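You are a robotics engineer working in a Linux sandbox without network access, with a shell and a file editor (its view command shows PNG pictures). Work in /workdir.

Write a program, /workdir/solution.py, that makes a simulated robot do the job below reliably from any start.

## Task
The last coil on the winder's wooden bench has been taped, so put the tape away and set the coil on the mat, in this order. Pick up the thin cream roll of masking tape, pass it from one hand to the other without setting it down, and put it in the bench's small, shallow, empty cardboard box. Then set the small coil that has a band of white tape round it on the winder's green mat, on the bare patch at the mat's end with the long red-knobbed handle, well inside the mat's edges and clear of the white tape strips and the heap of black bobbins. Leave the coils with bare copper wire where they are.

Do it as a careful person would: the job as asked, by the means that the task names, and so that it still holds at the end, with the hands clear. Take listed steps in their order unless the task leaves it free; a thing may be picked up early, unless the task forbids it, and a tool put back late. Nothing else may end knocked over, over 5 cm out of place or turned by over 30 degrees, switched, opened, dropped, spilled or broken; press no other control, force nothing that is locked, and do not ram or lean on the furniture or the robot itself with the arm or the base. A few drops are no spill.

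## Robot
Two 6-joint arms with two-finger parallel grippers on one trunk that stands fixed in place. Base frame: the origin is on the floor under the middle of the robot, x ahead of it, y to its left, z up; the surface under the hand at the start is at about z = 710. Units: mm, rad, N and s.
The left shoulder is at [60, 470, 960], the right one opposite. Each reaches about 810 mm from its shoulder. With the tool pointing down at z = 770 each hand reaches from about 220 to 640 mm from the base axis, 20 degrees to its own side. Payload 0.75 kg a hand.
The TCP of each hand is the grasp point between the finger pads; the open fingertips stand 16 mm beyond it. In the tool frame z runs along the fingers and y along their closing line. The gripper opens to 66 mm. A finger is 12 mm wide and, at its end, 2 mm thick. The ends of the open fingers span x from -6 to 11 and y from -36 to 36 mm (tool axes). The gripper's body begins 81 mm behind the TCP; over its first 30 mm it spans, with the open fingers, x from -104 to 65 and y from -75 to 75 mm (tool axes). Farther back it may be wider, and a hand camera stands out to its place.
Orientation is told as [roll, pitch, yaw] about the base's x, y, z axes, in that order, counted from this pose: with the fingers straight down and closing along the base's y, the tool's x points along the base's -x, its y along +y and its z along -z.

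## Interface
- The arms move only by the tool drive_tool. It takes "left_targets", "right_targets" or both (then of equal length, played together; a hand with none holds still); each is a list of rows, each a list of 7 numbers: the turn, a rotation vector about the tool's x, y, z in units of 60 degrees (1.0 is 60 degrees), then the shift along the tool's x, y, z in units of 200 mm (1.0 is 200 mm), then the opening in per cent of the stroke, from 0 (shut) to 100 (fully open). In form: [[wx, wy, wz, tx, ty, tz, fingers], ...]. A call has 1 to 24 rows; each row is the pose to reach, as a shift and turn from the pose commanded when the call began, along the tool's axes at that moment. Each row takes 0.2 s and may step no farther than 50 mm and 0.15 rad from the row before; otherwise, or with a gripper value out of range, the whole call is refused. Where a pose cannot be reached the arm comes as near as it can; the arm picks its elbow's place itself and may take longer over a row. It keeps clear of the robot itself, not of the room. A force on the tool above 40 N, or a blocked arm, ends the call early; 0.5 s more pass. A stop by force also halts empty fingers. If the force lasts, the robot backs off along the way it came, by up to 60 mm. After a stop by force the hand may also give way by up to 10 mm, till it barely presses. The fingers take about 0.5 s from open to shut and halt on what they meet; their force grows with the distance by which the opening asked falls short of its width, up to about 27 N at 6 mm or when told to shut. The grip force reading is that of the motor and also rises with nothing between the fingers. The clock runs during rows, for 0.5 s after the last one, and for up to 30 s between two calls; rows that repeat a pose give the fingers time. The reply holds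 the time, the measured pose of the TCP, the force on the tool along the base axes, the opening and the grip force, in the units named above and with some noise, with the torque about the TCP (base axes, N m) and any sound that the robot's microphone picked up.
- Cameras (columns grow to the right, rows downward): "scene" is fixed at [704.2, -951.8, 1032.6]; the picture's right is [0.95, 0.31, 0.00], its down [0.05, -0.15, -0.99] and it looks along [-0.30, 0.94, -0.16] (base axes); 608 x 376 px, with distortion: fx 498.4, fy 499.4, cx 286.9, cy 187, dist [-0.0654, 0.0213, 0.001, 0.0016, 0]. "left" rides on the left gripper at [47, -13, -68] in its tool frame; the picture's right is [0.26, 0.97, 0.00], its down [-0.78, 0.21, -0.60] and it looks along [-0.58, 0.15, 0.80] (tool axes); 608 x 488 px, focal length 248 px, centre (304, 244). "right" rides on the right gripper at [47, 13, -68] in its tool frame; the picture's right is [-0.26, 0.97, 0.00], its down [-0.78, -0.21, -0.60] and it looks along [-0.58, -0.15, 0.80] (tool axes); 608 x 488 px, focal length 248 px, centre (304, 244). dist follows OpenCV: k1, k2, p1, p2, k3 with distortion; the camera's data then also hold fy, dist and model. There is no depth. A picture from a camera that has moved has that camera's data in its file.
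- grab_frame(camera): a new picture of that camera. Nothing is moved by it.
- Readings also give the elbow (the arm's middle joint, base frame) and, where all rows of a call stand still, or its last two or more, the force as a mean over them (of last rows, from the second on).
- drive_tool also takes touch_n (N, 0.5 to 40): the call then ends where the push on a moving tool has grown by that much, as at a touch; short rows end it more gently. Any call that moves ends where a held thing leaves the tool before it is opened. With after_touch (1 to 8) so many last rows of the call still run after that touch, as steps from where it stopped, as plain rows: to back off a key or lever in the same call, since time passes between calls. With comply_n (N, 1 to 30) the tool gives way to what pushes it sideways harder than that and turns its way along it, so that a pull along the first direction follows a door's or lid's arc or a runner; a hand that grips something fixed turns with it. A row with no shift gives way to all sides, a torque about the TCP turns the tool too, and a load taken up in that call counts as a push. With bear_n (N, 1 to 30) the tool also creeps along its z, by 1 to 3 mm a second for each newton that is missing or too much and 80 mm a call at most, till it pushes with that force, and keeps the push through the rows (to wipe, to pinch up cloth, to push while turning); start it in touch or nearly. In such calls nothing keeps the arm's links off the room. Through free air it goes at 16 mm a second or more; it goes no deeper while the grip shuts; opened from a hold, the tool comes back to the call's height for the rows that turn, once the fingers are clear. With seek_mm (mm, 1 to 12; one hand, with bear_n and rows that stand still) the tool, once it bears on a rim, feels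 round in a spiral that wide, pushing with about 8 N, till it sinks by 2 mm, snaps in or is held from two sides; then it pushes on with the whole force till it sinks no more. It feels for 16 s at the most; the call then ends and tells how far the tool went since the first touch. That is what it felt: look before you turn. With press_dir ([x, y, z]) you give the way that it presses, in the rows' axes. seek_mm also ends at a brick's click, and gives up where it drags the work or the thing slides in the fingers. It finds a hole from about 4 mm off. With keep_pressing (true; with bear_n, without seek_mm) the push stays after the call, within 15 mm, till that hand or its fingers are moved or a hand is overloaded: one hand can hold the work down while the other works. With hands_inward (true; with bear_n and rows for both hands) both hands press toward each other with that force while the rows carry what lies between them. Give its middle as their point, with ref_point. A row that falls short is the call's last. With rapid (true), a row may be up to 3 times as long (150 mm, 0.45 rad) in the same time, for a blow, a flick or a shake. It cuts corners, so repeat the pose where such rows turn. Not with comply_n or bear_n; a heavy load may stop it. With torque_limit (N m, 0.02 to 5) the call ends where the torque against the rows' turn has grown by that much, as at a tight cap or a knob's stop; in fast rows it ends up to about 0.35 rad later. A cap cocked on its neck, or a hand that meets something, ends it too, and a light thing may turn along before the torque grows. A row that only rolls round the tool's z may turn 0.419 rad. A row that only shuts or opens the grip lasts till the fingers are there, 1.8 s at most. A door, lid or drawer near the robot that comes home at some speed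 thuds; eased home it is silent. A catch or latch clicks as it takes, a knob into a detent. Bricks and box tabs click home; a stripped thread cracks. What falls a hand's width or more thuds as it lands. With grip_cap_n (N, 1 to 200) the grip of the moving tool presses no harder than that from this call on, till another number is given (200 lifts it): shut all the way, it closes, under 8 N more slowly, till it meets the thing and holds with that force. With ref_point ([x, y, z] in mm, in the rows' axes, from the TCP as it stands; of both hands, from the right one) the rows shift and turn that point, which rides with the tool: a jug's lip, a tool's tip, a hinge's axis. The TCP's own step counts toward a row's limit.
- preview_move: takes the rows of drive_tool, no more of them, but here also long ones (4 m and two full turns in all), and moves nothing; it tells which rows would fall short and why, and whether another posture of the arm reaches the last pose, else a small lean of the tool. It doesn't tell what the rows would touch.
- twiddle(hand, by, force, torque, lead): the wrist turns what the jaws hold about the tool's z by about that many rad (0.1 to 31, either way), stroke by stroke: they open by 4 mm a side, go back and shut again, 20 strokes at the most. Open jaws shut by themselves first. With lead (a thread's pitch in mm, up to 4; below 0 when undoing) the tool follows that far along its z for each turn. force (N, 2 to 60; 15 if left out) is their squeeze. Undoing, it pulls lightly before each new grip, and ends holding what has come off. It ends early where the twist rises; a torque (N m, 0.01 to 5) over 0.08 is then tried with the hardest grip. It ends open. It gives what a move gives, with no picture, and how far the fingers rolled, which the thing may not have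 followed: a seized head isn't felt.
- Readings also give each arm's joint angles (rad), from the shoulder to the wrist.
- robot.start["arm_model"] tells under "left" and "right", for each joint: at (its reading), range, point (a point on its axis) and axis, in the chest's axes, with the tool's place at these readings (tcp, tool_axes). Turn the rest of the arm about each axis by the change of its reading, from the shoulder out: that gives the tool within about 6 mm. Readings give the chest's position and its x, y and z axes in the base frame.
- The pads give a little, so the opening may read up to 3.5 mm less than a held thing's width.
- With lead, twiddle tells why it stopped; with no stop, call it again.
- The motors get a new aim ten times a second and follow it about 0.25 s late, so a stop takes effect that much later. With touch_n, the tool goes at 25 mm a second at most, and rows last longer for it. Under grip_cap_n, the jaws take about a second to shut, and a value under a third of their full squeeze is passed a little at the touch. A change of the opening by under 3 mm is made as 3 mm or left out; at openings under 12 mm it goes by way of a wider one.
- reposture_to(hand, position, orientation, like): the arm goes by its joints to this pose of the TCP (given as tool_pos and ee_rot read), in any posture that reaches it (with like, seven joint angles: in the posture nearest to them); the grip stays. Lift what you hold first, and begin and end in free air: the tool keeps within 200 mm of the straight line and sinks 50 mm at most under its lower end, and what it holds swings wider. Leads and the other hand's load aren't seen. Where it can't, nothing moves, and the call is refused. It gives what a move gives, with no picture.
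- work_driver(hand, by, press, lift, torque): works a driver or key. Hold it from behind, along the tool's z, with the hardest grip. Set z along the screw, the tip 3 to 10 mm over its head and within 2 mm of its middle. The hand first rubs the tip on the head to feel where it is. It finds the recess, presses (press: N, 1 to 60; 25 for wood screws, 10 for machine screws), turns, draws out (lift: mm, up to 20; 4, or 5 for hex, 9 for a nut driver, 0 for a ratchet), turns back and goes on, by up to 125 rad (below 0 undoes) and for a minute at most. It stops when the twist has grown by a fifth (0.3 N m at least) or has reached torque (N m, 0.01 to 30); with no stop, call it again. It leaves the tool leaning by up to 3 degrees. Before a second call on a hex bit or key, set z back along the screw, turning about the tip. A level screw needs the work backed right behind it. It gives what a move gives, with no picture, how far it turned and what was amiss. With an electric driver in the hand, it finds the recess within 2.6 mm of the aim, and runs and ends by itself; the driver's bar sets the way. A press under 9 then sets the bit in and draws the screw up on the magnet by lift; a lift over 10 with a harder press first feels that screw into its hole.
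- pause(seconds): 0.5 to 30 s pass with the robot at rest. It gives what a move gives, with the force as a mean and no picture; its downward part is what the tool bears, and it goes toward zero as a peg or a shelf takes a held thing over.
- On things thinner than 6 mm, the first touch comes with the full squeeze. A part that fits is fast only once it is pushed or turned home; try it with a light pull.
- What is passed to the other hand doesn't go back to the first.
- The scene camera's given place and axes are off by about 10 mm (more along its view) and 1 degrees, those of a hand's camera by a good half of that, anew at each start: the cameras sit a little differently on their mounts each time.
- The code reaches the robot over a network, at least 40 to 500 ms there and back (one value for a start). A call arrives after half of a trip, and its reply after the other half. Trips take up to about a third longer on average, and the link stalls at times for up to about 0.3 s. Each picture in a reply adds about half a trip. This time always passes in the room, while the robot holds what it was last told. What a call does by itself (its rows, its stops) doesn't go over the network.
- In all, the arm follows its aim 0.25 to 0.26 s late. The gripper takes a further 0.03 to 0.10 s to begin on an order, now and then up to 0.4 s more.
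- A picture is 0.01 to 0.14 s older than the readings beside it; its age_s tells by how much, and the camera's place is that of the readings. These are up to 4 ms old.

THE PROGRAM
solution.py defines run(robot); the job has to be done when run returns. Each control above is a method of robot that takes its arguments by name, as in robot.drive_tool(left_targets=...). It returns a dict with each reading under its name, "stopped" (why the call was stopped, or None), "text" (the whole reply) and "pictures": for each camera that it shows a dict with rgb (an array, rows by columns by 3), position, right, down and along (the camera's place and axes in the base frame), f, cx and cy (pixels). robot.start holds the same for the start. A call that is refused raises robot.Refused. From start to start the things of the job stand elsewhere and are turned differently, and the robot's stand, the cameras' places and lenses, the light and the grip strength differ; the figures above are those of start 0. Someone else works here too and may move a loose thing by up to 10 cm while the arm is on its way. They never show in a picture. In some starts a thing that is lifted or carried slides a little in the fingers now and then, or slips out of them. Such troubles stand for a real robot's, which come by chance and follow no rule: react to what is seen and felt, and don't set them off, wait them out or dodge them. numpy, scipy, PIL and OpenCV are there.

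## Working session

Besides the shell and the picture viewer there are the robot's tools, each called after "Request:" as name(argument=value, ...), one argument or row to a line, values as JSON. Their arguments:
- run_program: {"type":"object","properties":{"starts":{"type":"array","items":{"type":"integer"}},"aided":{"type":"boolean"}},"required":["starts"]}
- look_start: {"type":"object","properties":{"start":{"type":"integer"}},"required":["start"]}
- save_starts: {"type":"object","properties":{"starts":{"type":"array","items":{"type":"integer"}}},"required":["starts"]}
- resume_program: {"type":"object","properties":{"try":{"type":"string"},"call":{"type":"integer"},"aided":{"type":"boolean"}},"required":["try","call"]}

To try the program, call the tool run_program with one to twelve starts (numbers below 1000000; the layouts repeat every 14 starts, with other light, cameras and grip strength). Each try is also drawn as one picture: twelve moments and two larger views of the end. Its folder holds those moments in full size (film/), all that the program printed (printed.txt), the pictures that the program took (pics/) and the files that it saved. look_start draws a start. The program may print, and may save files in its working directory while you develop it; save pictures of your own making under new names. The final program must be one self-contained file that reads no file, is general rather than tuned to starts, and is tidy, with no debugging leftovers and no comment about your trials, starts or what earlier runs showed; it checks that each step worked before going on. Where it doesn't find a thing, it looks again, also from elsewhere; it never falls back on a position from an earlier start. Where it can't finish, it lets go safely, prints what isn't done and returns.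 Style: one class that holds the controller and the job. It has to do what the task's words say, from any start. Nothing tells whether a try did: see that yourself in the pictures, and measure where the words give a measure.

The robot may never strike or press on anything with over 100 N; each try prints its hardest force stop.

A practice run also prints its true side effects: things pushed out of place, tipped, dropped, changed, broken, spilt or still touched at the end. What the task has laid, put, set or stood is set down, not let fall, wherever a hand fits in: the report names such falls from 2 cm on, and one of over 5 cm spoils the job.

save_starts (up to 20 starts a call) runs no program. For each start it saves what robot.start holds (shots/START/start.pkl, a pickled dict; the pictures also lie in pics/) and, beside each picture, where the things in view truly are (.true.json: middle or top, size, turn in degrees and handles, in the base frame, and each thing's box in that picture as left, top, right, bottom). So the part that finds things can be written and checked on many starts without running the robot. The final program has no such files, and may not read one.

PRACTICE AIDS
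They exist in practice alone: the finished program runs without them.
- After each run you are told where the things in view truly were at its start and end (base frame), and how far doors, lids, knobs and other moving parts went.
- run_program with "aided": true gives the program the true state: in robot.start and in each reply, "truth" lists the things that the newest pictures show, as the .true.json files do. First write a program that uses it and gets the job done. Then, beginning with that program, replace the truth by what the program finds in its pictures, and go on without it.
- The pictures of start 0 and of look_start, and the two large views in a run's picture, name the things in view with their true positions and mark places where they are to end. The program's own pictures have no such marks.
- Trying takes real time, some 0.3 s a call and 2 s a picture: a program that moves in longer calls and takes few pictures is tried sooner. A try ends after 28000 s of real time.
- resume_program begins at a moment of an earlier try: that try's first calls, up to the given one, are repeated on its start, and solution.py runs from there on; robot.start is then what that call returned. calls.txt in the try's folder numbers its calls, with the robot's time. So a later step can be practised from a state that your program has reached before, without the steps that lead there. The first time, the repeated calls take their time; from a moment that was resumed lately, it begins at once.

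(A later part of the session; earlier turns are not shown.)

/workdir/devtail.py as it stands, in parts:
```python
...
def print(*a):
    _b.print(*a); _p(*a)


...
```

View /workdir/runs/014_start8/film.png

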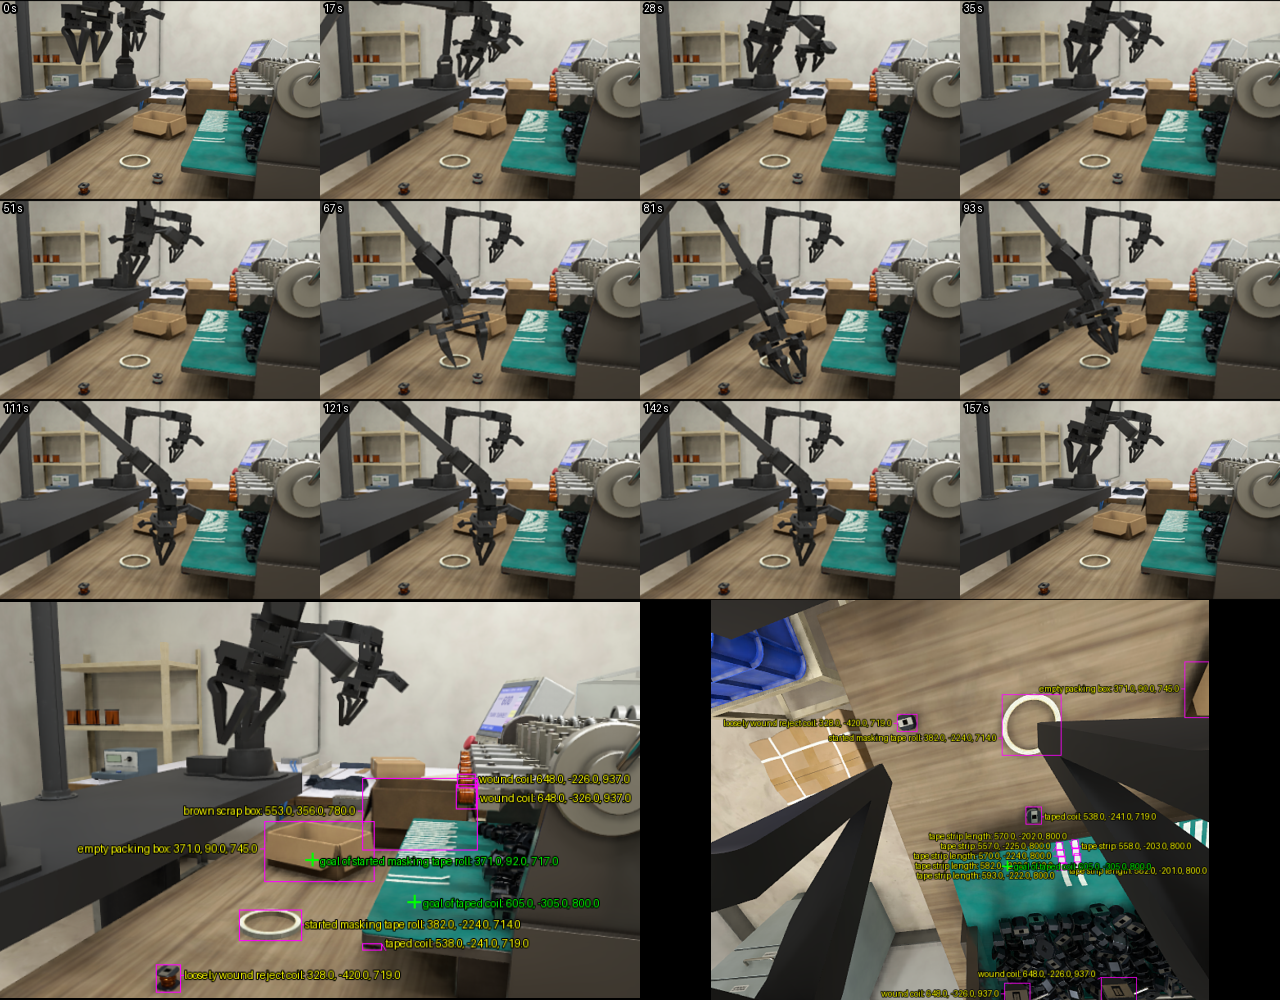

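```bash
cd /workdir && cat main.py devtail.py > solution.py && cp main.py dev/main_v15.py && python -c "
print([ (s, s%14) for s in (1026,2001,2002,2003,2004,2005,2006,2007,2008,2009,2010,2011)])"
```

```text
[(1026, 4), (2001, 13), (2002, 0), (2003, 1), (2004, 2), (2005, 3), (2006, 4), (2007, 5), (2008, 6), (2009, 7), (2010, 8), (2011, 9)]
```

Request:
run_program(
  starts=[1012,2001,2002,2003,2004,2005,2006,2007,2008,2009,2010,2011],
)

```text
start 1012: the program ran to its end; ended at 238 s after 95 calls; force stops 0; side effects: none; picture: runs/015_start1012/film.png
truly, at the start (base frame, mm): started masking tape roll middle [518.0, -40.0, 714.0], turned 99.0 degrees; empty packing box middle [318.0, -30.0, 745.0], turned 125.0 degrees; taped coil middle [392.0, -214.0, 719.0], turned 23.0 degrees; green mat top [605.0, -205.0, 800.0], turned -90.0 degrees; wound coil middle [648.0, -226.0, 937.0], turned -90.0 degrees; tape strip middle [557.0, 30.0, 800.0], turned -86.0 degrees; tape strip middle [557.0, 15.0, 800.0], turned -86.0 degrees; tape strip middle [559.0, 44.0, 800.0], turned -86.0 degrees; tape strip middle [559.0, 59.0, 800.0], turned -86.0 degrees; tape strip middle [559.0, 73.0, 800.0], turned -86.0 degrees; tape strip middle [560.0, 0.0, 800.0], turned -86.0 degrees; tape strip middle [557.0, 88.0, 800.0], turned -87.0 degrees; tape strip middle [559.0, -13.0, 800.0], turned -87.0 degrees; tape strip middle [558.0, 103.0, 800.0], turned -87.0 degrees; tape strip length middle [569.0, 31.0, 800.0], turned to -0.1 degrees (shut 0.0, open 110.0); tape strip middle [560.0, -29.0, 800.0], turned -87.0 degrees
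truly, at the end (base frame, mm): started masking tape roll middle [325.0, -37.0, 718.0], turned 84.0 degrees; empty packing box middle [318.0, -30.0, 745.0], turned 125.0 degrees; taped coil middle [594.0, -215.0, 809.0], turned -120.0 degrees; green mat top [605.0, -205.0, 800.0], turned -90.0 degrees; wound coil middle [648.0, -226.0, 937.0], turned -90.0 degrees; wound coil middle [648.0, 274.0, 937.0], turned -90.0 degrees; loosely wound reject coil middle [267.0, -320.0, 719.0], turned -90.0 degrees; tape strip middle [559.0, 191.0, 800.0], turned -86.0 degrees; tape strip middle [559.0, 176.0, 800.0], turned -86.0 degrees; tape strip length middle [572.0, 192.0, 800.0], turned to -0.1 degrees (shut 0.0, open 110.0); tape strip middle [557.0, 162.0, 800.0], turned -87.0 degrees; tape strip length middle [571.0, 177.0, 800.0], turned to -0.1 degrees (shut 0.0, open 110.0); tape strip middle [557.0, -125.0, 800.0], turned -85.0 degrees; wound coil middle [648.0, 174.0, 937.0], turned -90.0 degrees; tape strip length middle [569.0, 163.0, 800.0], turned to -0.1 degrees (shut 0.0, open 110.0); tape strip middle [558.0, 147.0, 800.0], turned -87.0 degrees
truly, parts that move: tape strip length turns from 0 (shut) to 110 (open) degrees: -0.1 at the start, -0.1 to -0.1 on the way, -0.1 at the end; tape strip length turns from 0 (shut) to 110 (open) degrees: -0.1 at the start, -0.1 to -0.1 on the way, -0.1 at the end; tape strip length turns from 0 (shut) to 110 (open) degrees: -0.1 at the start, -0.1 to -0.1 on the way, -0.1 at the end; turret clamp lever turns from 0 (shut) to 55 (open) degrees: -0 at the start, -0 to -0 on the way, -0 at the end; tape strip length turns from 0 (shut) to 110 (open) degrees: -0.1 at the start, -0.1 to -0.1 on the way, -0.1 at the end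; tape strip length turns from 0 (shut) to 110 (open) degrees: -0.1 at the start, -0.1 to -0.1 on the way, -0.1 at the end; tape strip length turns from 0 (shut) to 110 (open) degrees: -0.1 at the start, -0.1 to -0.1 on the way, -0.1 at the end; tape strip length turns from 0 (shut) to 110 (open) degrees: 0.1 at the start, 0.1 to 0.1 on the way, 0.1 at the end
Done: the tape is in the box and the taped coil is on the mat.

start 2001: the program ran to its end; ended at 226 s after 83 calls; force stops 0; side effects: none; picture: runs/015_start2001/film.png
truly, at the start (base frame, mm): started masking tape roll middle [467.0, 40.0, 714.0], turned 122.0 degrees; empty packing box middle [296.0, -41.0, 745.0], turned -96.0 degrees; taped coil middle [275.0, -212.0, 719.0], turned -65.0 degrees; green mat top [605.0, -205.0, 800.0], turned -90.0 degrees; tape strip middle [557.0, 88.0, 800.0], turned -87.0 degrees; tape strip middle [559.0, 59.0, 800.0], turned -86.0 degrees; tape strip middle [559.0, 73.0, 800.0], turned -86.0 degrees; tape strip middle [557.0, 30.0, 800.0], turned -86.0 degrees; tape strip middle [559.0, 44.0, 800.0], turned -86.0 degrees; tape strip middle [558.0, 103.0, 800.0], turned -87.0 degrees; tape strip middle [557.0, 15.0, 800.0], turned -86.0 degrees; tape strip middle [560.0, 117.0, 800.0], turned -87.0 degrees; tape strip middle [556.0, 132.0, 800.0], turned -87.0 degrees; tape strip middle [560.0, 0.0, 800.0], turned -86.0 degrees; tape strip length middle [569.0, 89.0, 800.0], turned to -0.1 degrees (shut 0.0, open 110.0); tape strip length middle [571.0, 59.0, 800.0], turned to -0.1 degrees (shut 0.0, open 110.0)
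truly, at the end (base frame, mm): started masking tape roll middle [299.0, -34.0, 718.0], turned 109.0 degrees; empty packing box middle [296.0, -41.0, 745.0], turned -96.0 degrees; taped coil middle [595.0, -219.0, 809.0], turned 151.0 degrees; green mat top [605.0, -205.0, 800.0], turned -90.0 degrees; wound coil middle [648.0, 274.0, 937.0], turned -90.0 degrees; wound coil middle [648.0, -226.0, 937.0], turned -90.0 degrees; loosely wound reject coil middle [253.0, -320.0, 719.0], turned -90.0 degrees; wound coil middle [648.0, 174.0, 937.0], turned -90.0 degrees; turret clamp lever middle [672.0, 370.0, 914.0], turned to -0.0 degrees (shut 0.0, open 55.0); brown scrap box middle [553.0, 456.0, 780.0], turned -86.0 degrees; wound coil middle [648.0, -126.0, 937.0], turned -90.0 degrees; red stop button middle [691.0, 470.0, 933.0], slid to -0.0 (shut 0.0, open 4.0); wound coil middle [648.0, 74.0, 937.0], turned -90.0 degrees; yellow reset button middle [680.0, 513.0, 935.0], slid to -0.0 (shut 0.0, open 4.0); emergency stop knob middle [660.0, 554.0, 946.0], slid to 0.0 (shut 0.0, open 7.0); empty bobbin middle [697.0, -230.0, 812.0], turned 4.0 degrees
truly, parts that move: tape strip length turns from 0 (shut) to 110 (open) degrees: -0.1 at the start, -0.1 to -0.1 on the way, -0.1 at the end; tape strip length turns from 0 (shut) to 110 (open) degrees: -0.1 at the start, -0.1 to -0.1 on the way, -0.1 at the end; tape strip length turns from 0 (shut) to 110 (open) degrees: -0.1 at the start, -0.1 to -0.1 on the way, -0.1 at the end; tape strip length turns from 0 (shut) to 110 (open) degrees: -0.1 at the start, -0.1 to -0.1 on the way, -0.1 at the end; turret clamp lever turns from 0 (shut) to 55 (open) degrees: -0 at the start, -0 to -0 on the way, -0 at the end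; tape strip length turns from 0 (shut) to 110 (open) degrees: -0.1 at the start, -0.1 to -0.1 on the way, -0.1 at the end; tape strip length turns from 0 (shut) to 110 (open) degrees: -0.1 at the start, -0.1 to -0.1 on the way, -0.1 at the end; tape strip length turns from 0 (shut) to 110 (open) degrees: -0.1 at the start, -0.1 to -0.1 on the way, -0.1 at the end
Done: the tape is in the box and the taped coil is on the mat.

start 2002: the program ran to its end; ended at 224 s after 84 calls; force stops 0; side effects: none; picture: runs/015_start2002/film.png
truly, at the start (base frame, mm): started masking tape roll middle [550.0, -203.0, 714.0], turned -63.0 degrees; empty packing box middle [328.0, 27.0, 745.0], turned -28.0 degrees; taped coil middle [428.0, -291.0, 719.0], turned -122.0 degrees; green mat top [655.0, -305.0, 800.0], turned -90.0 degrees; loosely wound reject coil middle [259.0, -420.0, 719.0], turned -90.0 degrees; wound coil middle [698.0, -326.0, 937.0], turned -90.0 degrees; tape strip middle [607.0, -225.0, 800.0], turned -85.0 degrees; tape strip middle [608.0, -203.0, 800.0], turned -85.0 degrees; wound coil middle [698.0, -226.0, 937.0], turned -90.0 degrees; tape strip middle [606.0, 32.0, 800.0], turned -87.0 degrees; tape strip middle [607.0, -12.0, 800.0], turned -87.0 degrees; tape strip length middle [620.0, -202.0, 800.0], turned to -0.1 degrees (shut 0.0, open 110.0); tape strip middle [610.0, 17.0, 800.0], turned -87.0 degrees; tape strip middle [608.0, 47.0, 800.0], turned -87.0 degrees; tape strip middle [609.0, -27.0, 800.0], turned -86.0 degrees; tape strip middle [607.0, 62.0, 800.0], turned -87.0 degrees
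truly, at the end (base frame, mm): started masking tape roll middle [336.0, 22.0, 718.0], turned 178.0 degrees; empty packing box middle [328.0, 27.0, 745.0], turned -28.0 degrees; taped coil middle [644.0, -324.0, 809.0], turned -33.0 degrees; green mat top [655.0, -305.0, 800.0], turned -90.0 degrees; tape strip middle [607.0, -225.0, 800.0], turned -85.0 degrees; loosely wound reject coil middle [259.0, -420.0, 719.0], turned -90.0 degrees; tape strip middle [608.0, -203.0, 800.0], turned -85.0 degrees; brown scrap box middle [603.0, 356.0, 780.0], turned -86.0 degrees; tape strip length middle [620.0, -224.0, 800.0], turned to -0.1 degrees (shut 0.0, open 110.0); tape strip length middle [620.0, -202.0, 800.0], turned to -0.1 degrees (shut 0.0, open 110.0); tape strip length middle [632.0, -223.0, 800.0], turned to 0.1 degrees (shut 0.0, open 110.0); tape strip length middle [632.0, -201.0, 800.0], turned to 0.1 degrees (shut 0.0, open 110.0); tape strip length middle [643.0, -222.0, 800.0], turned to 0.0 degrees (shut 0.0, open 110.0); tape strip middle [607.0, 163.0, 800.0], turned -86.0 degrees; tape strip length middle [644.0, -200.0, 800.0], turned to -0.0 degrees (shut 0.0, open 110.0); tape strip length middle [655.0, -221.0, 800.0], turned to -0.1 degrees (shut 0.0, open 110.0)
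truly, parts that move: tape strip length turns from 0 (shut) to 110 (open) degrees: -0.1 at the start, -0.1 to -0.1 on the way, -0.1 at the end; tape strip length turns from 0 (shut) to 110 (open) degrees: -0.1 at the start, -0.1 to -0.1 on the way, -0.1 at the end; tape strip length turns from 0 (shut) to 110 (open) degrees: -0.1 at the start, -0.1 to -0.1 on the way, -0.1 at the end; tape strip length turns from 0 (shut) to 110 (open) degrees: 0.1 at the start, 0.1 to 0.1 on the way, 0.1 at the end; turret clamp lever turns from 0 (shut) to 55 (open) degrees: -0 at the start, -0 to -0 on the way, -0 at the end; tape strip length turns from 0 (shut) to 110 (open) degrees: -0.1 at the start, -0.1 to -0.1 on the way, -0.1 at the end; tape strip length turns from 0 (shut) to 110 (open) degrees: -0.1 at the start, -0.1 to -0.1 on the way, -0.1 at the end; tape strip length turns from 0 (shut) to 110 (open) degrees: 0.1 at the start, 0.1 to 0.1 on the way, 0.1 at the end
Done: the tape is in the box and the taped coil is on the mat.

start 2003: the program ran to its end; ended at 216 s after 85 calls; force stops 0; side effects: none; picture: runs/015_start2003/film.png
truly, at the start (base frame, mm): started masking tape roll middle [558.0, -154.0, 714.0], turned 64.0 degrees; empty packing box middle [372.0, 112.0, 745.0], turned 98.0 degrees; taped coil middle [512.0, -253.0, 719.0], turned -85.0 degrees; green mat top [655.0, -255.0, 800.0], turned -90.0 degrees; wound coil middle [698.0, -276.0, 937.0], turned -90.0 degrees; loosely wound reject coil middle [477.0, -370.0, 719.0], turned -90.0 degrees; wound coil middle [698.0, -176.0, 937.0], turned -90.0 degrees; wound coil middle [698.0, -76.0, 937.0], turned -90.0 degrees; empty bobbin middle [747.0, -280.0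, 812.0], turned 4.0 degrees; tape strip middle [609.0, 23.0, 800.0], turned -86.0 degrees; tape strip middle [609.0, 9.0, 800.0], turned -86.0 degrees; tape strip middle [610.0, -79.0, 800.0], turned -87.0 degrees; tape strip middle [609.0, -6.0, 800.0], turned -86.0 degrees; tape strip middle [607.0, -20.0, 800.0], turned -86.0 degrees; empty bobbin middle [750.0, -256.0, 809.0], turned 90.0 degrees; empty bobbin middle [744.0, -228.0, 812.0], turned -91.0 degrees
truly, at the end (base frame, mm): started masking tape roll middle [372.0, 124.0, 718.0], turned 170.0 degrees; empty packing box middle [372.0, 112.0, 745.0], turned 98.0 degrees; taped coil middle [643.0, -262.0, 809.0], turned -29.0 degrees; green mat top [655.0, -255.0, 800.0], turned -90.0 degrees; loosely wound reject coil middle [477.0, -370.0, 719.0], turned -90.0 degrees; tape strip middle [607.0, 213.0, 800.0], turned -86.0 degrees; tape strip middle [609.0, 199.0, 800.0], turned -86.0 degrees; brown scrap box middle [603.0, 406.0, 780.0], turned -86.0 degrees; tape strip length middle [619.0, 214.0, 800.0], turned to -0.1 degrees (shut 0.0, open 110.0); wound coil middle [698.0, -276.0, 937.0], turned -90.0 degrees; tape strip middle [610.0, 184.0, 800.0], turned -86.0 degrees; tape strip length middle [621.0, 200.0, 800.0], turned to -0.1 degrees (shut 0.0, open 110.0); tape strip length middle [631.0, 215.0, 800.0], turned to 0.1 degrees (shut 0.0, open 110.0); wound coil middle [698.0, 224.0, 937.0], turned -90.0 degrees; tape strip middle [609.0, 170.0, 800.0], turned -86.0 degrees; tape strip length middle [622.0, 185.0, 800.0], turned to -0.1 degrees (shut 0.0, open 110.0)
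truly, parts that move: turret clamp lever turns from 0 (shut) to 55 (open) degrees: -0 at the start, -0 to -0 on the way, -0 at the end; red stop button slides from 0 (shut) to 4 (open) mm: -0 at the start, -0 to -0 on the way, -0 at the end; green start button slides from 0 (shut) to 4 (open) mm: -0 at the start, -0 to -0 on the way, -0 at the end; tape strip length turns from 0 (shut) to 110 (open) degrees: -0.1 at the start, -0.1 to -0.1 on the way, -0.1 at the end; tape strip length turns from 0 (shut) to 110 (open) degrees: 0 at the start, 0 to 0 on the way, 0 at the end; tape strip length turns from 0 (shut) to 110 (open) degrees: -0 at the start, -0 to -0 on the way, -0 at the end; tape strip end turns from 0 (shut) to 110 (open) degrees: 49 at the start, 49 to 49 on the way, 49 at the end; tape strip end turns from 0 (shut) to 110 (open) degrees: 0 at the start, 0 to 0 on the way, 0 at the end
Done: the tape is in the box and the taped coil is on the mat.

start 2004: the program ran to its end; ended at 238 s after 87 calls; force stops 0; side effects: none; picture: runs/015_start2004/film.png
truly, at the start (base frame, mm): started masking tape roll middle [535.0, -112.0, 714.0], turned 73.0 degrees; empty packing box middle [425.0, 210.0, 745.0], turned 30.0 degrees; taped coil middle [486.0, -210.0, 719.0], turned 12.0 degrees; green mat top [655.0, -205.0, 800.0], turned -90.0 degrees; wound coil middle [698.0, -226.0, 937.0], turned -90.0 degrees; loosely wound reject coil middle [461.0, -320.0, 719.0], turned -90.0 degrees; tape strip middle [608.0, -103.0, 800.0], turned -85.0 degrees; wound coil middle [698.0, -126.0, 937.0], turned -90.0 degrees; wound coil middle [698.0, -26.0, 937.0], turned -90.0 degrees; wound coil middle [698.0, 74.0, 937.0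], turned -90.0 degrees; empty bobbin middle [744.0, -178.0, 812.0], turned -91.0 degrees; empty bobbin middle [747.0, -230.0, 812.0], turned 4.0 degrees; empty bobbin middle [750.0, -206.0, 809.0], turned 90.0 degrees
truly, at the end (base frame, mm): started masking tape roll middle [435.0, 214.0, 718.0], turned 139.0 degrees; empty packing box middle [425.0, 210.0, 745.0], turned 30.0 degrees; taped coil middle [644.0, -224.0, 809.0], turned -108.0 degrees; green mat top [655.0, -205.0, 800.0], turned -90.0 degrees; loosely wound reject coil middle [461.0, -320.0, 719.0], turned -90.0 degrees; tape strip middle [609.0, 249.0, 800.0], turned -86.0 degrees; tape strip middle [610.0, 234.0, 800.0], turned -86.0 degrees; tape strip length middle [621.0, 250.0, 800.0], turned to -0.1 degrees (shut 0.0, open 110.0); tape strip length middle [622.0, 235.0, 800.0], turned to -0.1 degrees (shut 0.0, open 110.0); tape strip length middle [633.0, 250.0, 800.0], turned to 0.1 degrees (shut 0.0, open 110.0); tape strip length middle [634.0, 236.0, 800.0], turned to 0.1 degrees (shut 0.0, open 110.0); tape strip middle [609.0, 176.0, 800.0], turned -86.0 degrees; tape strip length middle [643.0, 266.0, 800.0], turned to 0.0 degrees (shut 0.0, open 110.0); tape strip middle [607.0, 162.0, 800.0], turned -87.0 degrees; tape strip length middle [645.0, 251.0, 800.0], turned to -0.0 degrees (shut 0.0, open 110.0); brown scrap box middle [603.0, 456.0, 780.0], turned -86.0 degrees
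truly, parts that move: turret clamp lever turns from 0 (shut) to 55 (open) degrees: -0 at the start, -0 to -0 on the way, -0 at the end; green start button slides from 0 (shut) to 4 (open) mm: -0 at the start, -0 to -0 on the way, -0 at the end; red stop button slides from 0 (shut) to 4 (open) mm: -0 at the start, -0 to -0 on the way, -0 at the end; tape strip end turns from 0 (shut) to 110 (open) degrees: -0 at the start, -0 to 45.1 on the way, 0 at the end; tape strip length turns from 0 (shut) to 110 (open) degrees: -0.1 at the start, -0.1 to -0.1 on the way, -0.1 at the end; tape strip length turns from 0 (shut) to 110 (open) degrees: -0.1 at the start, -0.1 to -0.1 on the way, -0.1 at the end; tape strip length turns from 0 (shut) to 110 (open) degrees: 0.1 at the start, 0.1 to 0.1 on the way, 0.1 at the end; tape strip length turns from 0 (shut) to 110 (open) degrees: 0.1 at the start, 0.1 to 0.1 on the way, 0.1 at the end
Done: the tape is in the box and the taped coil is on the mat.

start 2005: the program ran to its end; ended at 204 s after 82 calls; force stops 0; side effects: none; picture: runs/015_start2005/film.png
truly, at the start (base frame, mm): started masking tape roll middle [503.0, -29.0, 714.0], turned -144.0 degrees; empty packing box middle [307.0, 104.0, 745.0], turned 82.0 degrees; taped coil middle [325.0, -191.0, 719.0], turned -131.0 degrees; green mat top [605.0, -205.0, 800.0], turned -90.0 degrees; tape strip middle [557.0, 88.0, 800.0], turned -87.0 degrees; tape strip middle [558.0, 103.0, 800.0], turned -87.0 degrees; tape strip middle [556.0, 132.0, 800.0], turned -87.0 degrees; tape strip middle [560.0, 117.0, 800.0], turned -87.0 degrees; tape strip middle [559.0, 73.0, 800.0], turned -86.0 degrees; tape strip middle [558.0,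 147.0, 800.0], turned -87.0 degrees; tape strip middle [559.0, 59.0, 800.0], turned -86.0 degrees; tape strip middle [557.0, 162.0, 800.0], turned -87.0 degrees; tape strip middle [559.0, 44.0, 800.0], turned -86.0 degrees; tape strip middle [557.0, 30.0, 800.0], turned -86.0 degrees; wound coil middle [648.0, -226.0, 937.0], turned -90.0 degrees; wound coil middle [648.0, 74.0, 937.0], turned -90.0 degrees
truly, at the end (base frame, mm): started masking tape roll middle [311.0, 113.0, 718.0], turned 40.0 degrees; empty packing box middle [307.0, 104.0, 745.0], turned 82.0 degrees; taped coil middle [596.0, -222.0, 809.0], turned -30.0 degrees; green mat top [605.0, -205.0, 800.0], turned -90.0 degrees; tape strip middle [557.0, 263.0, 800.0], turned -86.0 degrees; tape strip middle [559.0, 249.0, 800.0], turned -86.0 degrees; wound coil middle [648.0, 274.0, 937.0], turned -90.0 degrees; tape strip length middle [569.0, 264.0, 800.0], turned to -0.1 degrees (shut 0.0, open 110.0); tape strip middle [560.0, 234.0, 800.0], turned -86.0 degrees; wound coil middle [648.0, -226.0, 937.0], turned -90.0 degrees; tape strip length middle [571.0, 250.0, 800.0], turned to -0.1 degrees (shut 0.0, open 110.0); tape strip middle [559.0, 220.0, 800.0], turned -86.0 degrees; tape strip length middle [572.0, 235.0, 800.0], turned to -0.1 degrees (shut 0.0, open 110.0); tape strip middle [558.0, 206.0, 800.0], turned -86.0 degrees; tape strip length middle [571.0, 221.0, 800.0], turned to -0.1 degrees (shut 0.0, open 110.0); tape strip length middle [584.0, 236.0, 800.0], turned to 0.1 degrees (shut 0.0, open 110.0)
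truly, parts that move: tape strip length turns from 0 (shut) to 110 (open) degrees: -0.1 at the start, -0.1 to -0.1 on the way, -0.1 at the end; tape strip length turns from 0 (shut) to 110 (open) degrees: -0.1 at the start, -0.1 to -0.1 on the way, -0.1 at the end; turret clamp lever turns from 0 (shut) to 55 (open) degrees: -0 at the start, -0 to -0 on the way, -0 at the end; tape strip length turns from 0 (shut) to 110 (open) degrees: -0.1 at the start, -0.1 to -0.1 on the way, -0.1 at the end; tape strip length turns from 0 (shut) to 110 (open) degrees: -0.1 at the start, -0.1 to -0.1 on the way, -0.1 at the end; tape strip length turns from 0 (shut) to 110 (open) degrees: -0.1 at the start, -0.1 to -0.1 on the way, -0.1 at the end; tape strip length turns from 0 (shut) to 110 (open) degrees: 0.1 at the start, 0.1 to 0.1 on the way, 0.1 at the end; tape strip length turns from 0 (shut) to 110 (open) degrees: -0.1 at the start, -0.1 to -0.1 on the way, -0.1 at the end
Done: the tape is in the box and the taped coil is on the mat.

start 2006: the program ran to its end; ended at 240 s after 86 calls; force stops 0; side effects: none; picture: runs/015_start2006/film.png
truly, at the start (base frame, mm): started masking tape roll middle [518.0, -40.0, 714.0], turned 99.0 degrees; empty packing box middle [318.0, -30.0, 745.0], turned 125.0 degrees; taped coil middle [392.0, -214.0, 719.0], turned 23.0 degrees; green mat top [605.0, -205.0, 800.0], turned -90.0 degrees; wound coil middle [648.0, -226.0, 937.0], turned -90.0 degrees; wound coil middle [648.0, -126.0, 937.0], turned -90.0 degrees; loosely wound reject coil middle [267.0, -320.0, 719.0], turned -90.0 degrees; wound coil middle [648.0, -26.0, 937.0], turned -90.0 degrees; wound coil middle [648.0, 74.0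, 937.0], turned -90.0 degrees; tape strip middle [560.0, 117.0, 800.0], turned -87.0 degrees; tape strip middle [556.0, 132.0, 800.0], turned -87.0 degrees; tape strip middle [558.0, 147.0, 800.0], turned -87.0 degrees; tape strip length middle [568.0, 132.0, 800.0], turned to -0.1 degrees (shut 0.0, open 110.0); tape strip length middle [582.0, -123.0, 800.0], turned to 0.1 degrees (shut 0.0, open 110.0); tape strip length middle [570.0, 148.0, 800.0], turned to -0.1 degrees (shut 0.0, open 110.0); tape strip length middle [593.0, -122.0, 800.0], turned to 0.0 degrees (shut 0.0, open 110.0)
truly, at the end (base frame, mm): started masking tape roll middle [325.0, -35.0, 718.0], turned 85.0 degrees; empty packing box middle [318.0, -30.0, 745.0], turned 125.0 degrees; taped coil middle [596.0, -216.0, 809.0], turned -120.0 degrees; green mat top [605.0, -205.0, 800.0], turned -90.0 degrees; wound coil middle [648.0, -226.0, 937.0], turned -90.0 degrees; wound coil middle [648.0, 274.0, 937.0], turned -90.0 degrees; loosely wound reject coil middle [267.0, -320.0, 719.0], turned -90.0 degrees; brown scrap box middle [553.0, 456.0, 780.0], turned -86.0 degrees; turret clamp lever middle [672.0, 370.0, 914.0], turned to -0.0 degrees (shut 0.0, open 55.0); wound coil middle [648.0, 174.0, 937.0], turned -90.0 degrees; wound coil middle [648.0, -126.0, 937.0], turned -90.0 degrees; tape strip length middle [582.0, -123.0, 800.0], turned to 0.1 degrees (shut 0.0, open 110.0); tape strip length middle [593.0, -122.0, 800.0], turned to 0.0 degrees (shut 0.0, open 110.0); tape strip length middle [605.0, -121.0, 800.0], turned to -0.1 degrees (shut 0.0, open 110.0); green start button middle [704.0, 425.0, 931.0], slid to -0.0 (shut 0.0, open 4.0); red stop button middle [691.0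, 470.0, 933.0], slid to -0.0 (shut 0.0, open 4.0)
truly, parts that move: tape strip length turns from 0 (shut) to 110 (open) degrees: -0.1 at the start, -0.1 to -0.1 on the way, -0.1 at the end; tape strip length turns from 0 (shut) to 110 (open) degrees: 0.1 at the start, 0.1 to 0.1 on the way, 0.1 at the end; tape strip length turns from 0 (shut) to 110 (open) degrees: -0.1 at the start, -0.1 to -0.1 on the way, -0.1 at the end; tape strip length turns from 0 (shut) to 110 (open) degrees: 0 at the start, 0 to 0 on the way, 0 at the end; turret clamp lever turns from 0 (shut) to 55 (open) degrees: -0 at the start, -0 to -0 on the way, -0 at the end; green start button slides from 0 (shut) to 4 (open) mm: -0 at the start, -0 to -0 on the way, -0 at the end; red stop button slides from 0 (shut) to 4 (open) mm: -0 at the start, -0 to -0 on the way, -0 at the end; tape strip length turns from 0 (shut) to 110 (open) degrees: -0.1 at the start, -0.1 to -0.1 on the way, -0.1 at the end
Done: the tape is in the box and the taped coil is on the mat.

start 2007: the program ran to its end; ended at 199 s after 79 calls; force stops 0; side effects: none; picture: runs/015_start2007/film.png
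truly, at the start (base frame, mm): started masking tape roll middle [356.0, -92.0, 714.0], turned 15.0 degrees; empty packing box middle [381.0, 162.0, 745.0], turned 52.0 degrees; taped coil middle [328.0, -194.0, 719.0], turned 169.0 degrees; green mat top [605.0, -205.0, 800.0], turned -90.0 degrees; tape strip middle [556.0, 132.0, 800.0], turned -87.0 degrees; tape strip middle [558.0, 104.0, 800.0], turned -87.0 degrees; tape strip middle [557.0, 89.0, 800.0], turned -87.0 degrees; tape strip middle [560.0, 118.0, 800.0], turned -87.0 degrees; tape strip middle [558.0, 148.0, 800.0], turned -87.0 degrees; tape strip middle [559.0, 73.0, 800.0], turned -86.0 degrees; tape strip middle [557.0, 162.0, 800.0], turned -87.0 degrees; tape strip middle [559.0, 59.0, 800.0], turned -86.0 degrees; tape strip middle [559.0, 44.0, 800.0], turned -86.0 degrees; tape strip middle [559.0, 176.0, 800.0], turned -86.0 degrees; tape strip length middle [568.0, 132.0, 800.0], turned to -0.1 degrees (shut 0.0, open 110.0); tape strip length middle [570.0, 104.0, 800.0], turned to -0.1 degrees (shut 0.0, open 110.0)
truly, at the end (base frame, mm): started masking tape roll middle [389.0, 169.0, 718.0], turned 11.0 degrees; empty packing box middle [381.0, 162.0, 745.0], turned 52.0 degrees; taped coil middle [597.0, -222.0, 809.0], turned -121.0 degrees; green mat top [605.0, -205.0, 800.0], turned -90.0 degrees; tape strip middle [557.0, 263.0, 800.0], turned -86.0 degrees; wound coil middle [648.0, 274.0, 937.0], turned -90.0 degrees; tape strip length middle [569.0, 264.0, 800.0], turned to -0.1 degrees (shut 0.0, open 110.0); loosely wound reject coil middle [260.0, -320.0, 719.0], turned -90.0 degrees; tape strip middle [559.0, 191.0, 800.0], turned -86.0 degrees; wound coil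 middle [648.0, -226.0, 937.0], turned -90.0 degrees; tape strip middle [559.0, 176.0, 800.0], turned -86.0 degrees; tape strip length middle [572.0, 192.0, 800.0], turned to -0.1 degrees (shut 0.0, open 110.0); tape strip middle [557.0, 162.0, 800.0], turned -87.0 degrees; tape strip length middle [571.0, 177.0, 800.0], turned to -0.1 degrees (shut 0.0, open 110.0); wound coil middle [648.0, 174.0, 937.0], turned -90.0 degrees; turret clamp lever middle [672.0, 370.0, 914.0], turned to -0.0 degrees (shut 0.0, open 55.0)
truly, parts that move: tape strip length turns from 0 (shut) to 110 (open) degrees: -0.1 at the start, -0.1 to -0.1 on the way, -0.1 at the end; tape strip length turns from 0 (shut) to 110 (open) degrees: -0.1 at the start, -0.1 to -0.1 on the way, -0.1 at the end; tape strip length turns from 0 (shut) to 110 (open) degrees: -0.1 at the start, -0.1 to -0.1 on the way, -0.1 at the end; turret clamp lever turns from 0 (shut) to 55 (open) degrees: -0 at the start, -0 to -0 on the way, -0 at the end; tape strip length turns from 0 (shut) to 110 (open) degrees: -0.1 at the start, -0.1 to -0.1 on the way, -0.1 at the end; tape strip length turns from 0 (shut) to 110 (open) degrees: -0.1 at the start, -0.1 to -0.1 on the way, -0.1 at the end; tape strip length turns from 0 (shut) to 110 (open) degrees: 0.1 at the start, 0.1 to 0.1 on the way, 0.1 at the end; tape strip length turns from 0 (shut) to 110 (open) degrees: 0.1 at the start, 0.1 to 0.1 on the way, 0.1 at the end
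Done: the tape is in the box and the taped coil is on the mat.

start 2008: the program ran to its end; ended at 208 s after 83 calls; force stops 0; side effects: none; picture: runs/015_start2008/film.png
truly, at the start (base frame, mm): started masking tape roll middle [431.0, -216.0, 714.0], turned 70.0 degrees; empty packing box middle [334.0, 77.0, 745.0], turned -91.0 degrees; taped coil middle [481.0, -319.0, 719.0], turned -165.0 degrees; green mat top [605.0, -305.0, 800.0], turned -90.0 degrees; tape strip middle [557.0, -11.0, 800.0], turned -87.0 degrees; tape strip middle [558.0, 4.0, 800.0], turned -87.0 degrees; tape strip middle [559.0, -41.0, 800.0], turned -86.0 degrees; tape strip middle [556.0, 32.0, 800.0], turned -87.0 degrees; tape strip middle [559.0, -56.0, 800.0], turned -86.0 degrees; tape strip middle [557.0, -70.0, 800.0], turned -86.0 degrees; tape strip middle [560.0, 18.0, 800.0], turned -87.0 degrees; tape strip middle [558.0, 48.0, 800.0], turned -87.0 degrees; tape strip middle [557.0, -85.0, 800.0], turned -86.0 degrees; tape strip middle [557.0, 62.0, 800.0], turned -87.0 degrees; tape strip length middle [569.0, -11.0, 800.0], turned to -0.1 degrees (shut 0.0, open 110.0); tape strip length middle [570.0, 4.0, 800.0], turned to -0.1 degrees (shut 0.0, open 110.0)
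truly, at the end (base frame, mm): started masking tape roll middle [333.0, 85.0, 718.0], turned 160.0 degrees; empty packing box middle [334.0, 77.0, 745.0], turned -91.0 degrees; taped coil middle [594.0, -317.0, 809.0], turned -134.0 degrees; green mat top [605.0, -305.0, 800.0], turned -90.0 degrees; wound coil middle [648.0, -326.0, 937.0], turned -90.0 degrees; tape strip middle [557.0, -225.0, 800.0], turned -85.0 degrees; brown scrap box middle [553.0, 356.0, 780.0], turned -86.0 degrees; wound coil middle [648.0, -226.0, 937.0], turned -90.0 degrees; tape strip length middle [570.0, -224.0, 800.0], turned to -0.1 degrees (shut 0.0, open 110.0); loosely wound reject coil middle [394.0, -420.0, 719.0], turned -90.0 degrees; tape strip length middle [582.0, -223.0, 800.0], turned to 0.1 degrees (shut 0.0, open 110.0); tape strip length middle [594.0, -222.0, 800.0], turned to 0.0 degrees (shut 0.0, open 110.0); turret clamp lever middle [672.0, 270.0, 914.0], turned to -0.0 degrees (shut 0.0, open 55.0); tape strip middle [557.0, 163.0, 800.0], turned -86.0 degrees; wound coil middle [648.0, 174.0, 937.0], turned -90.0 degrees; tape strip length middle [569.0, 164.0, 800.0], turned to -0.1 degrees (shut 0.0, open 110.0)
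truly, parts that move: tape strip length turns from 0 (shut) to 110 (open) degrees: -0.1 at the start, -0.1 to -0.1 on the way, -0.1 at the end; tape strip length turns from 0 (shut) to 110 (open) degrees: -0.1 at the start, -0.1 to -0.1 on the way, -0.1 at the end; turret clamp lever turns from 0 (shut) to 55 (open) degrees: -0 at the start, -0 to -0 on the way, -0 at the end; emergency stop knob slides from 0 (shut) to 7 (open) mm: 0 at the start, 0 to 0 on the way, 0 at the end; tape strip length turns from 0 (shut) to 110 (open) degrees: -0.1 at the start, -0.1 to -0.1 on the way, -0.1 at the end; tape strip length turns from 0 (shut) to 110 (open) degrees: 0.1 at the start, 0.1 to 0.1 on the way, 0.1 at the end; tape strip length turns from 0 (shut) to 110 (open) degrees: -0.1 at the start, -0.1 to -0.1 on the way, -0.1 at the end; green start button slides from 0 (shut) to 4 (open) mm: -0 at the start, -0 to -0 on the way, -0 at the end
Done: the tape is in the box and the taped coil is on the mat.

start 2009: the program ran to its end; ended at 221 s after 84 calls; force stops 0; side effects: none; picture: runs/015_start2009/film.png
truly, at the start (base frame, mm): started masking tape roll middle [503.0, -91.0, 714.0], turned -75.0 degrees; empty packing box middle [295.0, -11.0, 745.0], turned 156.0 degrees; taped coil middle [477.0, -187.0, 719.0], turned 167.0 degrees; green mat top [605.0, -205.0, 800.0], turned -90.0 degrees; loosely wound reject coil middle [372.0, -320.0, 719.0], turned -90.0 degrees; tape strip middle [557.0, 30.0, 800.0], turned -86.0 degrees; tape strip middle [557.0, 15.0, 800.0], turned -86.0 degrees; tape strip middle [559.0, 44.0, 800.0], turned -86.0 degrees; tape strip middle [559.0, 59.0, 800.0], turned -86.0 degrees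; tape strip middle [560.0, 0.0, 800.0], turned -86.0 degrees; tape strip middle [559.0, 73.0, 800.0], turned -86.0 degrees; tape strip middle [559.0, -13.0, 800.0], turned -87.0 degrees; tape strip middle [557.0, 88.0, 800.0], turned -87.0 degrees; tape strip middle [560.0, -29.0, 800.0], turned -87.0 degrees; tape strip length middle [569.0, 31.0, 800.0], turned to -0.1 degrees (shut 0.0, open 110.0); tape strip middle [558.0, 103.0, 800.0], turned -87.0 degrees
truly, at the end (base frame, mm): started masking tape roll middle [304.0, -13.0, 718.0], turned -156.0 degrees; empty packing box middle [302.0, -12.0, 745.0], turned 156.0 degrees; taped coil middle [593.0, -218.0, 809.0], turned 153.0 degrees; green mat top [605.0, -205.0, 800.0], turned -90.0 degrees; loosely wound reject coil middle [372.0, -320.0, 719.0], turned -90.0 degrees; wound coil middle [648.0, 274.0, 937.0], turned -90.0 degrees; wound coil middle [648.0, -226.0, 937.0], turned -90.0 degrees; turret clamp lever middle [672.0, 370.0, 914.0], turned to -0.0 degrees (shut 0.0, open 55.0); brown scrap box middle [553.0, 456.0, 780.0], turned -86.0 degrees; wound coil middle [648.0, 174.0, 937.0], turned -90.0 degrees; wound coil middle [648.0, -126.0, 937.0], turned -90.0 degrees; emergency stop knob middle [660.0, 554.0, 946.0], slid to 0.0 (shut 0.0, open 7.0); wound coil middle [648.0, 74.0, 937.0], turned -90.0 degrees; empty bobbin middle [697.0, -230.0, 812.0], turned 4.0 degrees; empty bobbin middle [700.0, -205.0, 809.0], turned 90.0 degrees; empty bobbin middle [694.0, -178.0, 812.0], turned -91.0 degrees
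truly, parts that move: tape strip length turns from 0 (shut) to 110 (open) degrees: -0.1 at the start, -0.1 to -0.1 on the way, -0.1 at the end; turret clamp lever turns from 0 (shut) to 55 (open) degrees: -0 at the start, -0 to -0 on the way, -0 at the end; tape strip length turns from 0 (shut) to 110 (open) degrees: -0.1 at the start, -0.1 to -0.1 on the way, -0.1 at the end; tape strip length turns from 0 (shut) to 110 (open) degrees: -0.1 at the start, -0.1 to -0.1 on the way, -0.1 at the end; tape strip length turns from 0 (shut) to 110 (open) degrees: 0.1 at the start, 0.1 to 0.1 on the way, 0.1 at the end; tape strip length turns from 0 (shut) to 110 (open) degrees: -0.1 at the start, -0.1 to -0.1 on the way, -0.1 at the end; tape strip length turns from 0 (shut) to 110 (open) degrees: -0.1 at the start, -0.1 to -0.1 on the way, -0.1 at the end; tape strip length turns from 0 (shut) to 110 (open) degrees: 0.1 at the start, 0.1 to 0.1 on the way, 0.1 at the end
Done: the tape is in the box and the taped coil is on the mat.

start 2010: the program ran to its end; ended at 217 s after 83 calls; force stops 0; side effects: none; picture: runs/015_start2010/film.png
truly, at the start (base frame, mm): started masking tape roll middle [382.0, -224.0, 714.0], turned -155.0 degrees; empty packing box middle [371.0, 90.0, 745.0], turned 161.0 degrees; taped coil middle [478.0, -316.0, 719.0], turned -5.0 degrees; green mat top [605.0, -305.0, 800.0], turned -90.0 degrees; tape strip middle [556.0, 32.0, 800.0], turned -87.0 degrees; tape strip middle [558.0, 4.0, 800.0], turned -87.0 degrees; tape strip middle [557.0, -11.0, 800.0], turned -87.0 degrees; tape strip middle [560.0, 18.0, 800.0], turned -87.0 degrees; tape strip middle [558.0, 48.0, 800.0], turned -87.0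 degrees; tape strip middle [557.0, 62.0, 800.0], turned -87.0 degrees; tape strip middle [559.0, -27.0, 800.0], turned -86.0 degrees; tape strip middle [559.0, -41.0, 800.0], turned -86.0 degrees; tape strip middle [559.0, 76.0, 800.0], turned -86.0 degrees; tape strip length middle [568.0, 32.0, 800.0], turned to -0.1 degrees (shut 0.0, open 110.0); tape strip middle [559.0, -56.0, 800.0], turned -86.0 degrees; tape strip length middle [569.0, -11.0, 800.0], turned to -0.1 degrees (shut 0.0, open 110.0)
truly, at the end (base frame, mm): started masking tape roll middle [380.0, 88.0, 718.0], turned -81.0 degrees; empty packing box middle [371.0, 90.0, 745.0], turned 161.0 degrees; taped coil middle [597.0, -315.0, 809.0], turned -15.0 degrees; green mat top [605.0, -305.0, 800.0], turned -90.0 degrees; wound coil middle [648.0, -326.0, 937.0], turned -90.0 degrees; tape strip middle [557.0, -225.0, 800.0], turned -85.0 degrees; wound coil middle [648.0, -226.0, 937.0], turned -90.0 degrees; tape strip length middle [570.0, -224.0, 800.0], turned to -0.1 degrees (shut 0.0, open 110.0); brown scrap box middle [553.0, 356.0, 780.0], turned -86.0 degrees; tape strip length middle [582.0, -223.0, 800.0], turned to 0.1 degrees (shut 0.0, open 110.0); tape strip length middle [570.0, -202.0, 800.0], turned to -0.1 degrees (shut 0.0, open 110.0); loosely wound reject coil middle [328.0, -420.0, 719.0], turned -90.0 degrees; tape strip length middle [582.0, -201.0, 800.0], turned to 0.1 degrees (shut 0.0, open 110.0); tape strip length middle [594.0, -222.0, 800.0], turned to 0.0 degrees (shut 0.0, open 110.0); turret clamp lever middle [672.0, 270.0, 914.0], turned to -0.0 degrees (shut 0.0, open 55.0); tape strip length middle [594.0, -200.0, 800.0], turned to -0.0 degrees (shut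 0.0, open 110.0)
truly, parts that move: tape strip length turns from 0 (shut) to 110 (open) degrees: -0.1 at the start, -0.1 to -0.1 on the way, -0.1 at the end; tape strip length turns from 0 (shut) to 110 (open) degrees: -0.1 at the start, -0.1 to -0.1 on the way, -0.1 at the end; turret clamp lever turns from 0 (shut) to 55 (open) degrees: -0 at the start, -0 to -0 on the way, -0 at the end; emergency stop knob slides from 0 (shut) to 7 (open) mm: 0 at the start, 0 to 0 on the way, 0 at the end; yellow reset button slides from 0 (shut) to 4 (open) mm: -0 at the start, -0 to -0 on the way, -0 at the end; red stop button slides from 0 (shut) to 4 (open) mm: -0 at the start, -0 to -0 on the way, -0 at the end; tape strip length turns from 0 (shut) to 110 (open) degrees: -0.1 at the start, -0.1 to -0.1 on the way, -0.1 at the end; tape strip length turns from 0 (shut) to 110 (open) degrees: -0.1 at the start, -0.1 to -0.1 on the way, -0.1 at the end
Done: the tape is in the box and the taped coil is on the mat.

start 2011: the program ran to its end; ended at 247 s after 97 calls; force stops 0; side effects: none; picture: runs/015_start2011/film.png
truly, at the start (base frame, mm): started masking tape roll middle [481.0, -97.0, 714.0], turned 1.0 degrees; empty packing box middle [285.0, -75.0, 745.0], turned 113.0 degrees; taped coil middle [248.0, -242.0, 719.0], turned 50.0 degrees; green mat top [605.0, -255.0, 800.0], turned -90.0 degrees; tape strip middle [557.0, -20.0, 800.0], turned -86.0 degrees; tape strip middle [557.0, -35.0, 800.0], turned -86.0 degrees; tape strip middle [559.0, -6.0, 800.0], turned -86.0 degrees; tape strip middle [559.0, 9.0, 800.0], turned -86.0 degrees; tape strip middle [560.0, -49.0, 800.0], turned -86.0 degrees; tape strip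 middle [559.0, 23.0, 800.0], turned -86.0 degrees; tape strip middle [559.0, -63.0, 800.0], turned -87.0 degrees; tape strip middle [557.0, 39.0, 800.0], turned -87.0 degrees; tape strip middle [560.0, -78.0, 800.0], turned -87.0 degrees; tape strip length middle [569.0, -19.0, 800.0], turned to -0.1 degrees (shut 0.0, open 110.0); tape strip middle [558.0, 54.0, 800.0], turned -87.0 degrees; tape strip length middle [570.0, -34.0, 800.0], turned to -0.1 degrees (shut 0.0, open 110.0)
truly, at the end (base frame, mm): started masking tape roll middle [290.0, -84.0, 718.0], turned 155.0 degrees; empty packing box middle [285.0, -75.0, 745.0], turned 113.0 degrees; taped coil middle [597.0, -272.0, 809.0], turned -122.0 degrees; green mat top [605.0, -255.0, 800.0], turned -90.0 degrees; wound coil middle [648.0, -276.0, 937.0], turned -90.0 degrees; brown scrap box middle [553.0, 406.0, 780.0], turned -86.0 degrees; tape strip middle [557.0, -175.0, 800.0], turned -85.0 degrees; tape strip length middle [570.0, -174.0, 800.0], turned to -0.1 degrees (shut 0.0, open 110.0); loosely wound reject coil middle [216.0, -370.0, 719.0], turned -90.0 degrees; wound coil middle [648.0, -176.0, 937.0], turned -90.0 degrees; tape strip length middle [582.0, -173.0, 800.0], turned to 0.1 degrees (shut 0.0, open 110.0); tape strip length middle [594.0, -172.0, 800.0], turned to 0.0 degrees (shut 0.0, open 110.0); tape strip length middle [582.0, -151.0, 800.0], turned to 0.1 degrees (shut 0.0, open 110.0); tape strip middle [559.0, 126.0, 800.0], turned -86.0 degrees; tape strip length middle [605.0, -171.0, 800.0], turned to -0.1 degrees (shut 0.0, open 110.0); tape strip length middle [594.0, -150.0, 800.0], turned to -0.0 degrees (shut 0.0, open 110.0)
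truly, parts that move: tape strip length turns from 0 (shut) to 110 (open) degrees: -0.1 at the start, -0.1 to -0.1 on the way, -0.1 at the end; tape strip length turns from 0 (shut) to 110 (open) degrees: -0.1 at the start, -0.1 to -0.1 on the way, -0.1 at the end; turret clamp lever turns from 0 (shut) to 55 (open) degrees: -0 at the start, -0 to -0 on the way, -0 at the end; red stop button slides from 0 (shut) to 4 (open) mm: -0 at the start, -0 to -0 on the way, -0 at the end; emergency stop knob slides from 0 (shut) to 7 (open) mm: 0 at the start, 0 to 0 on the way, 0 at the end; yellow reset button slides from 0 (shut) to 4 (open) mm: -0 at the start, -0 to -0 on the way, -0 at the end; green start button slides from 0 (shut) to 4 (open) mm: -0 at the start, -0 to -0 on the way, -0 at the end; tape strip length turns from 0 (shut) to 110 (open) degrees: -0.1 at the start, -0.1 to 0.1 on the way, 0.1 at the end
Done: the tape is in the box and the taped coil is on the mat.
```

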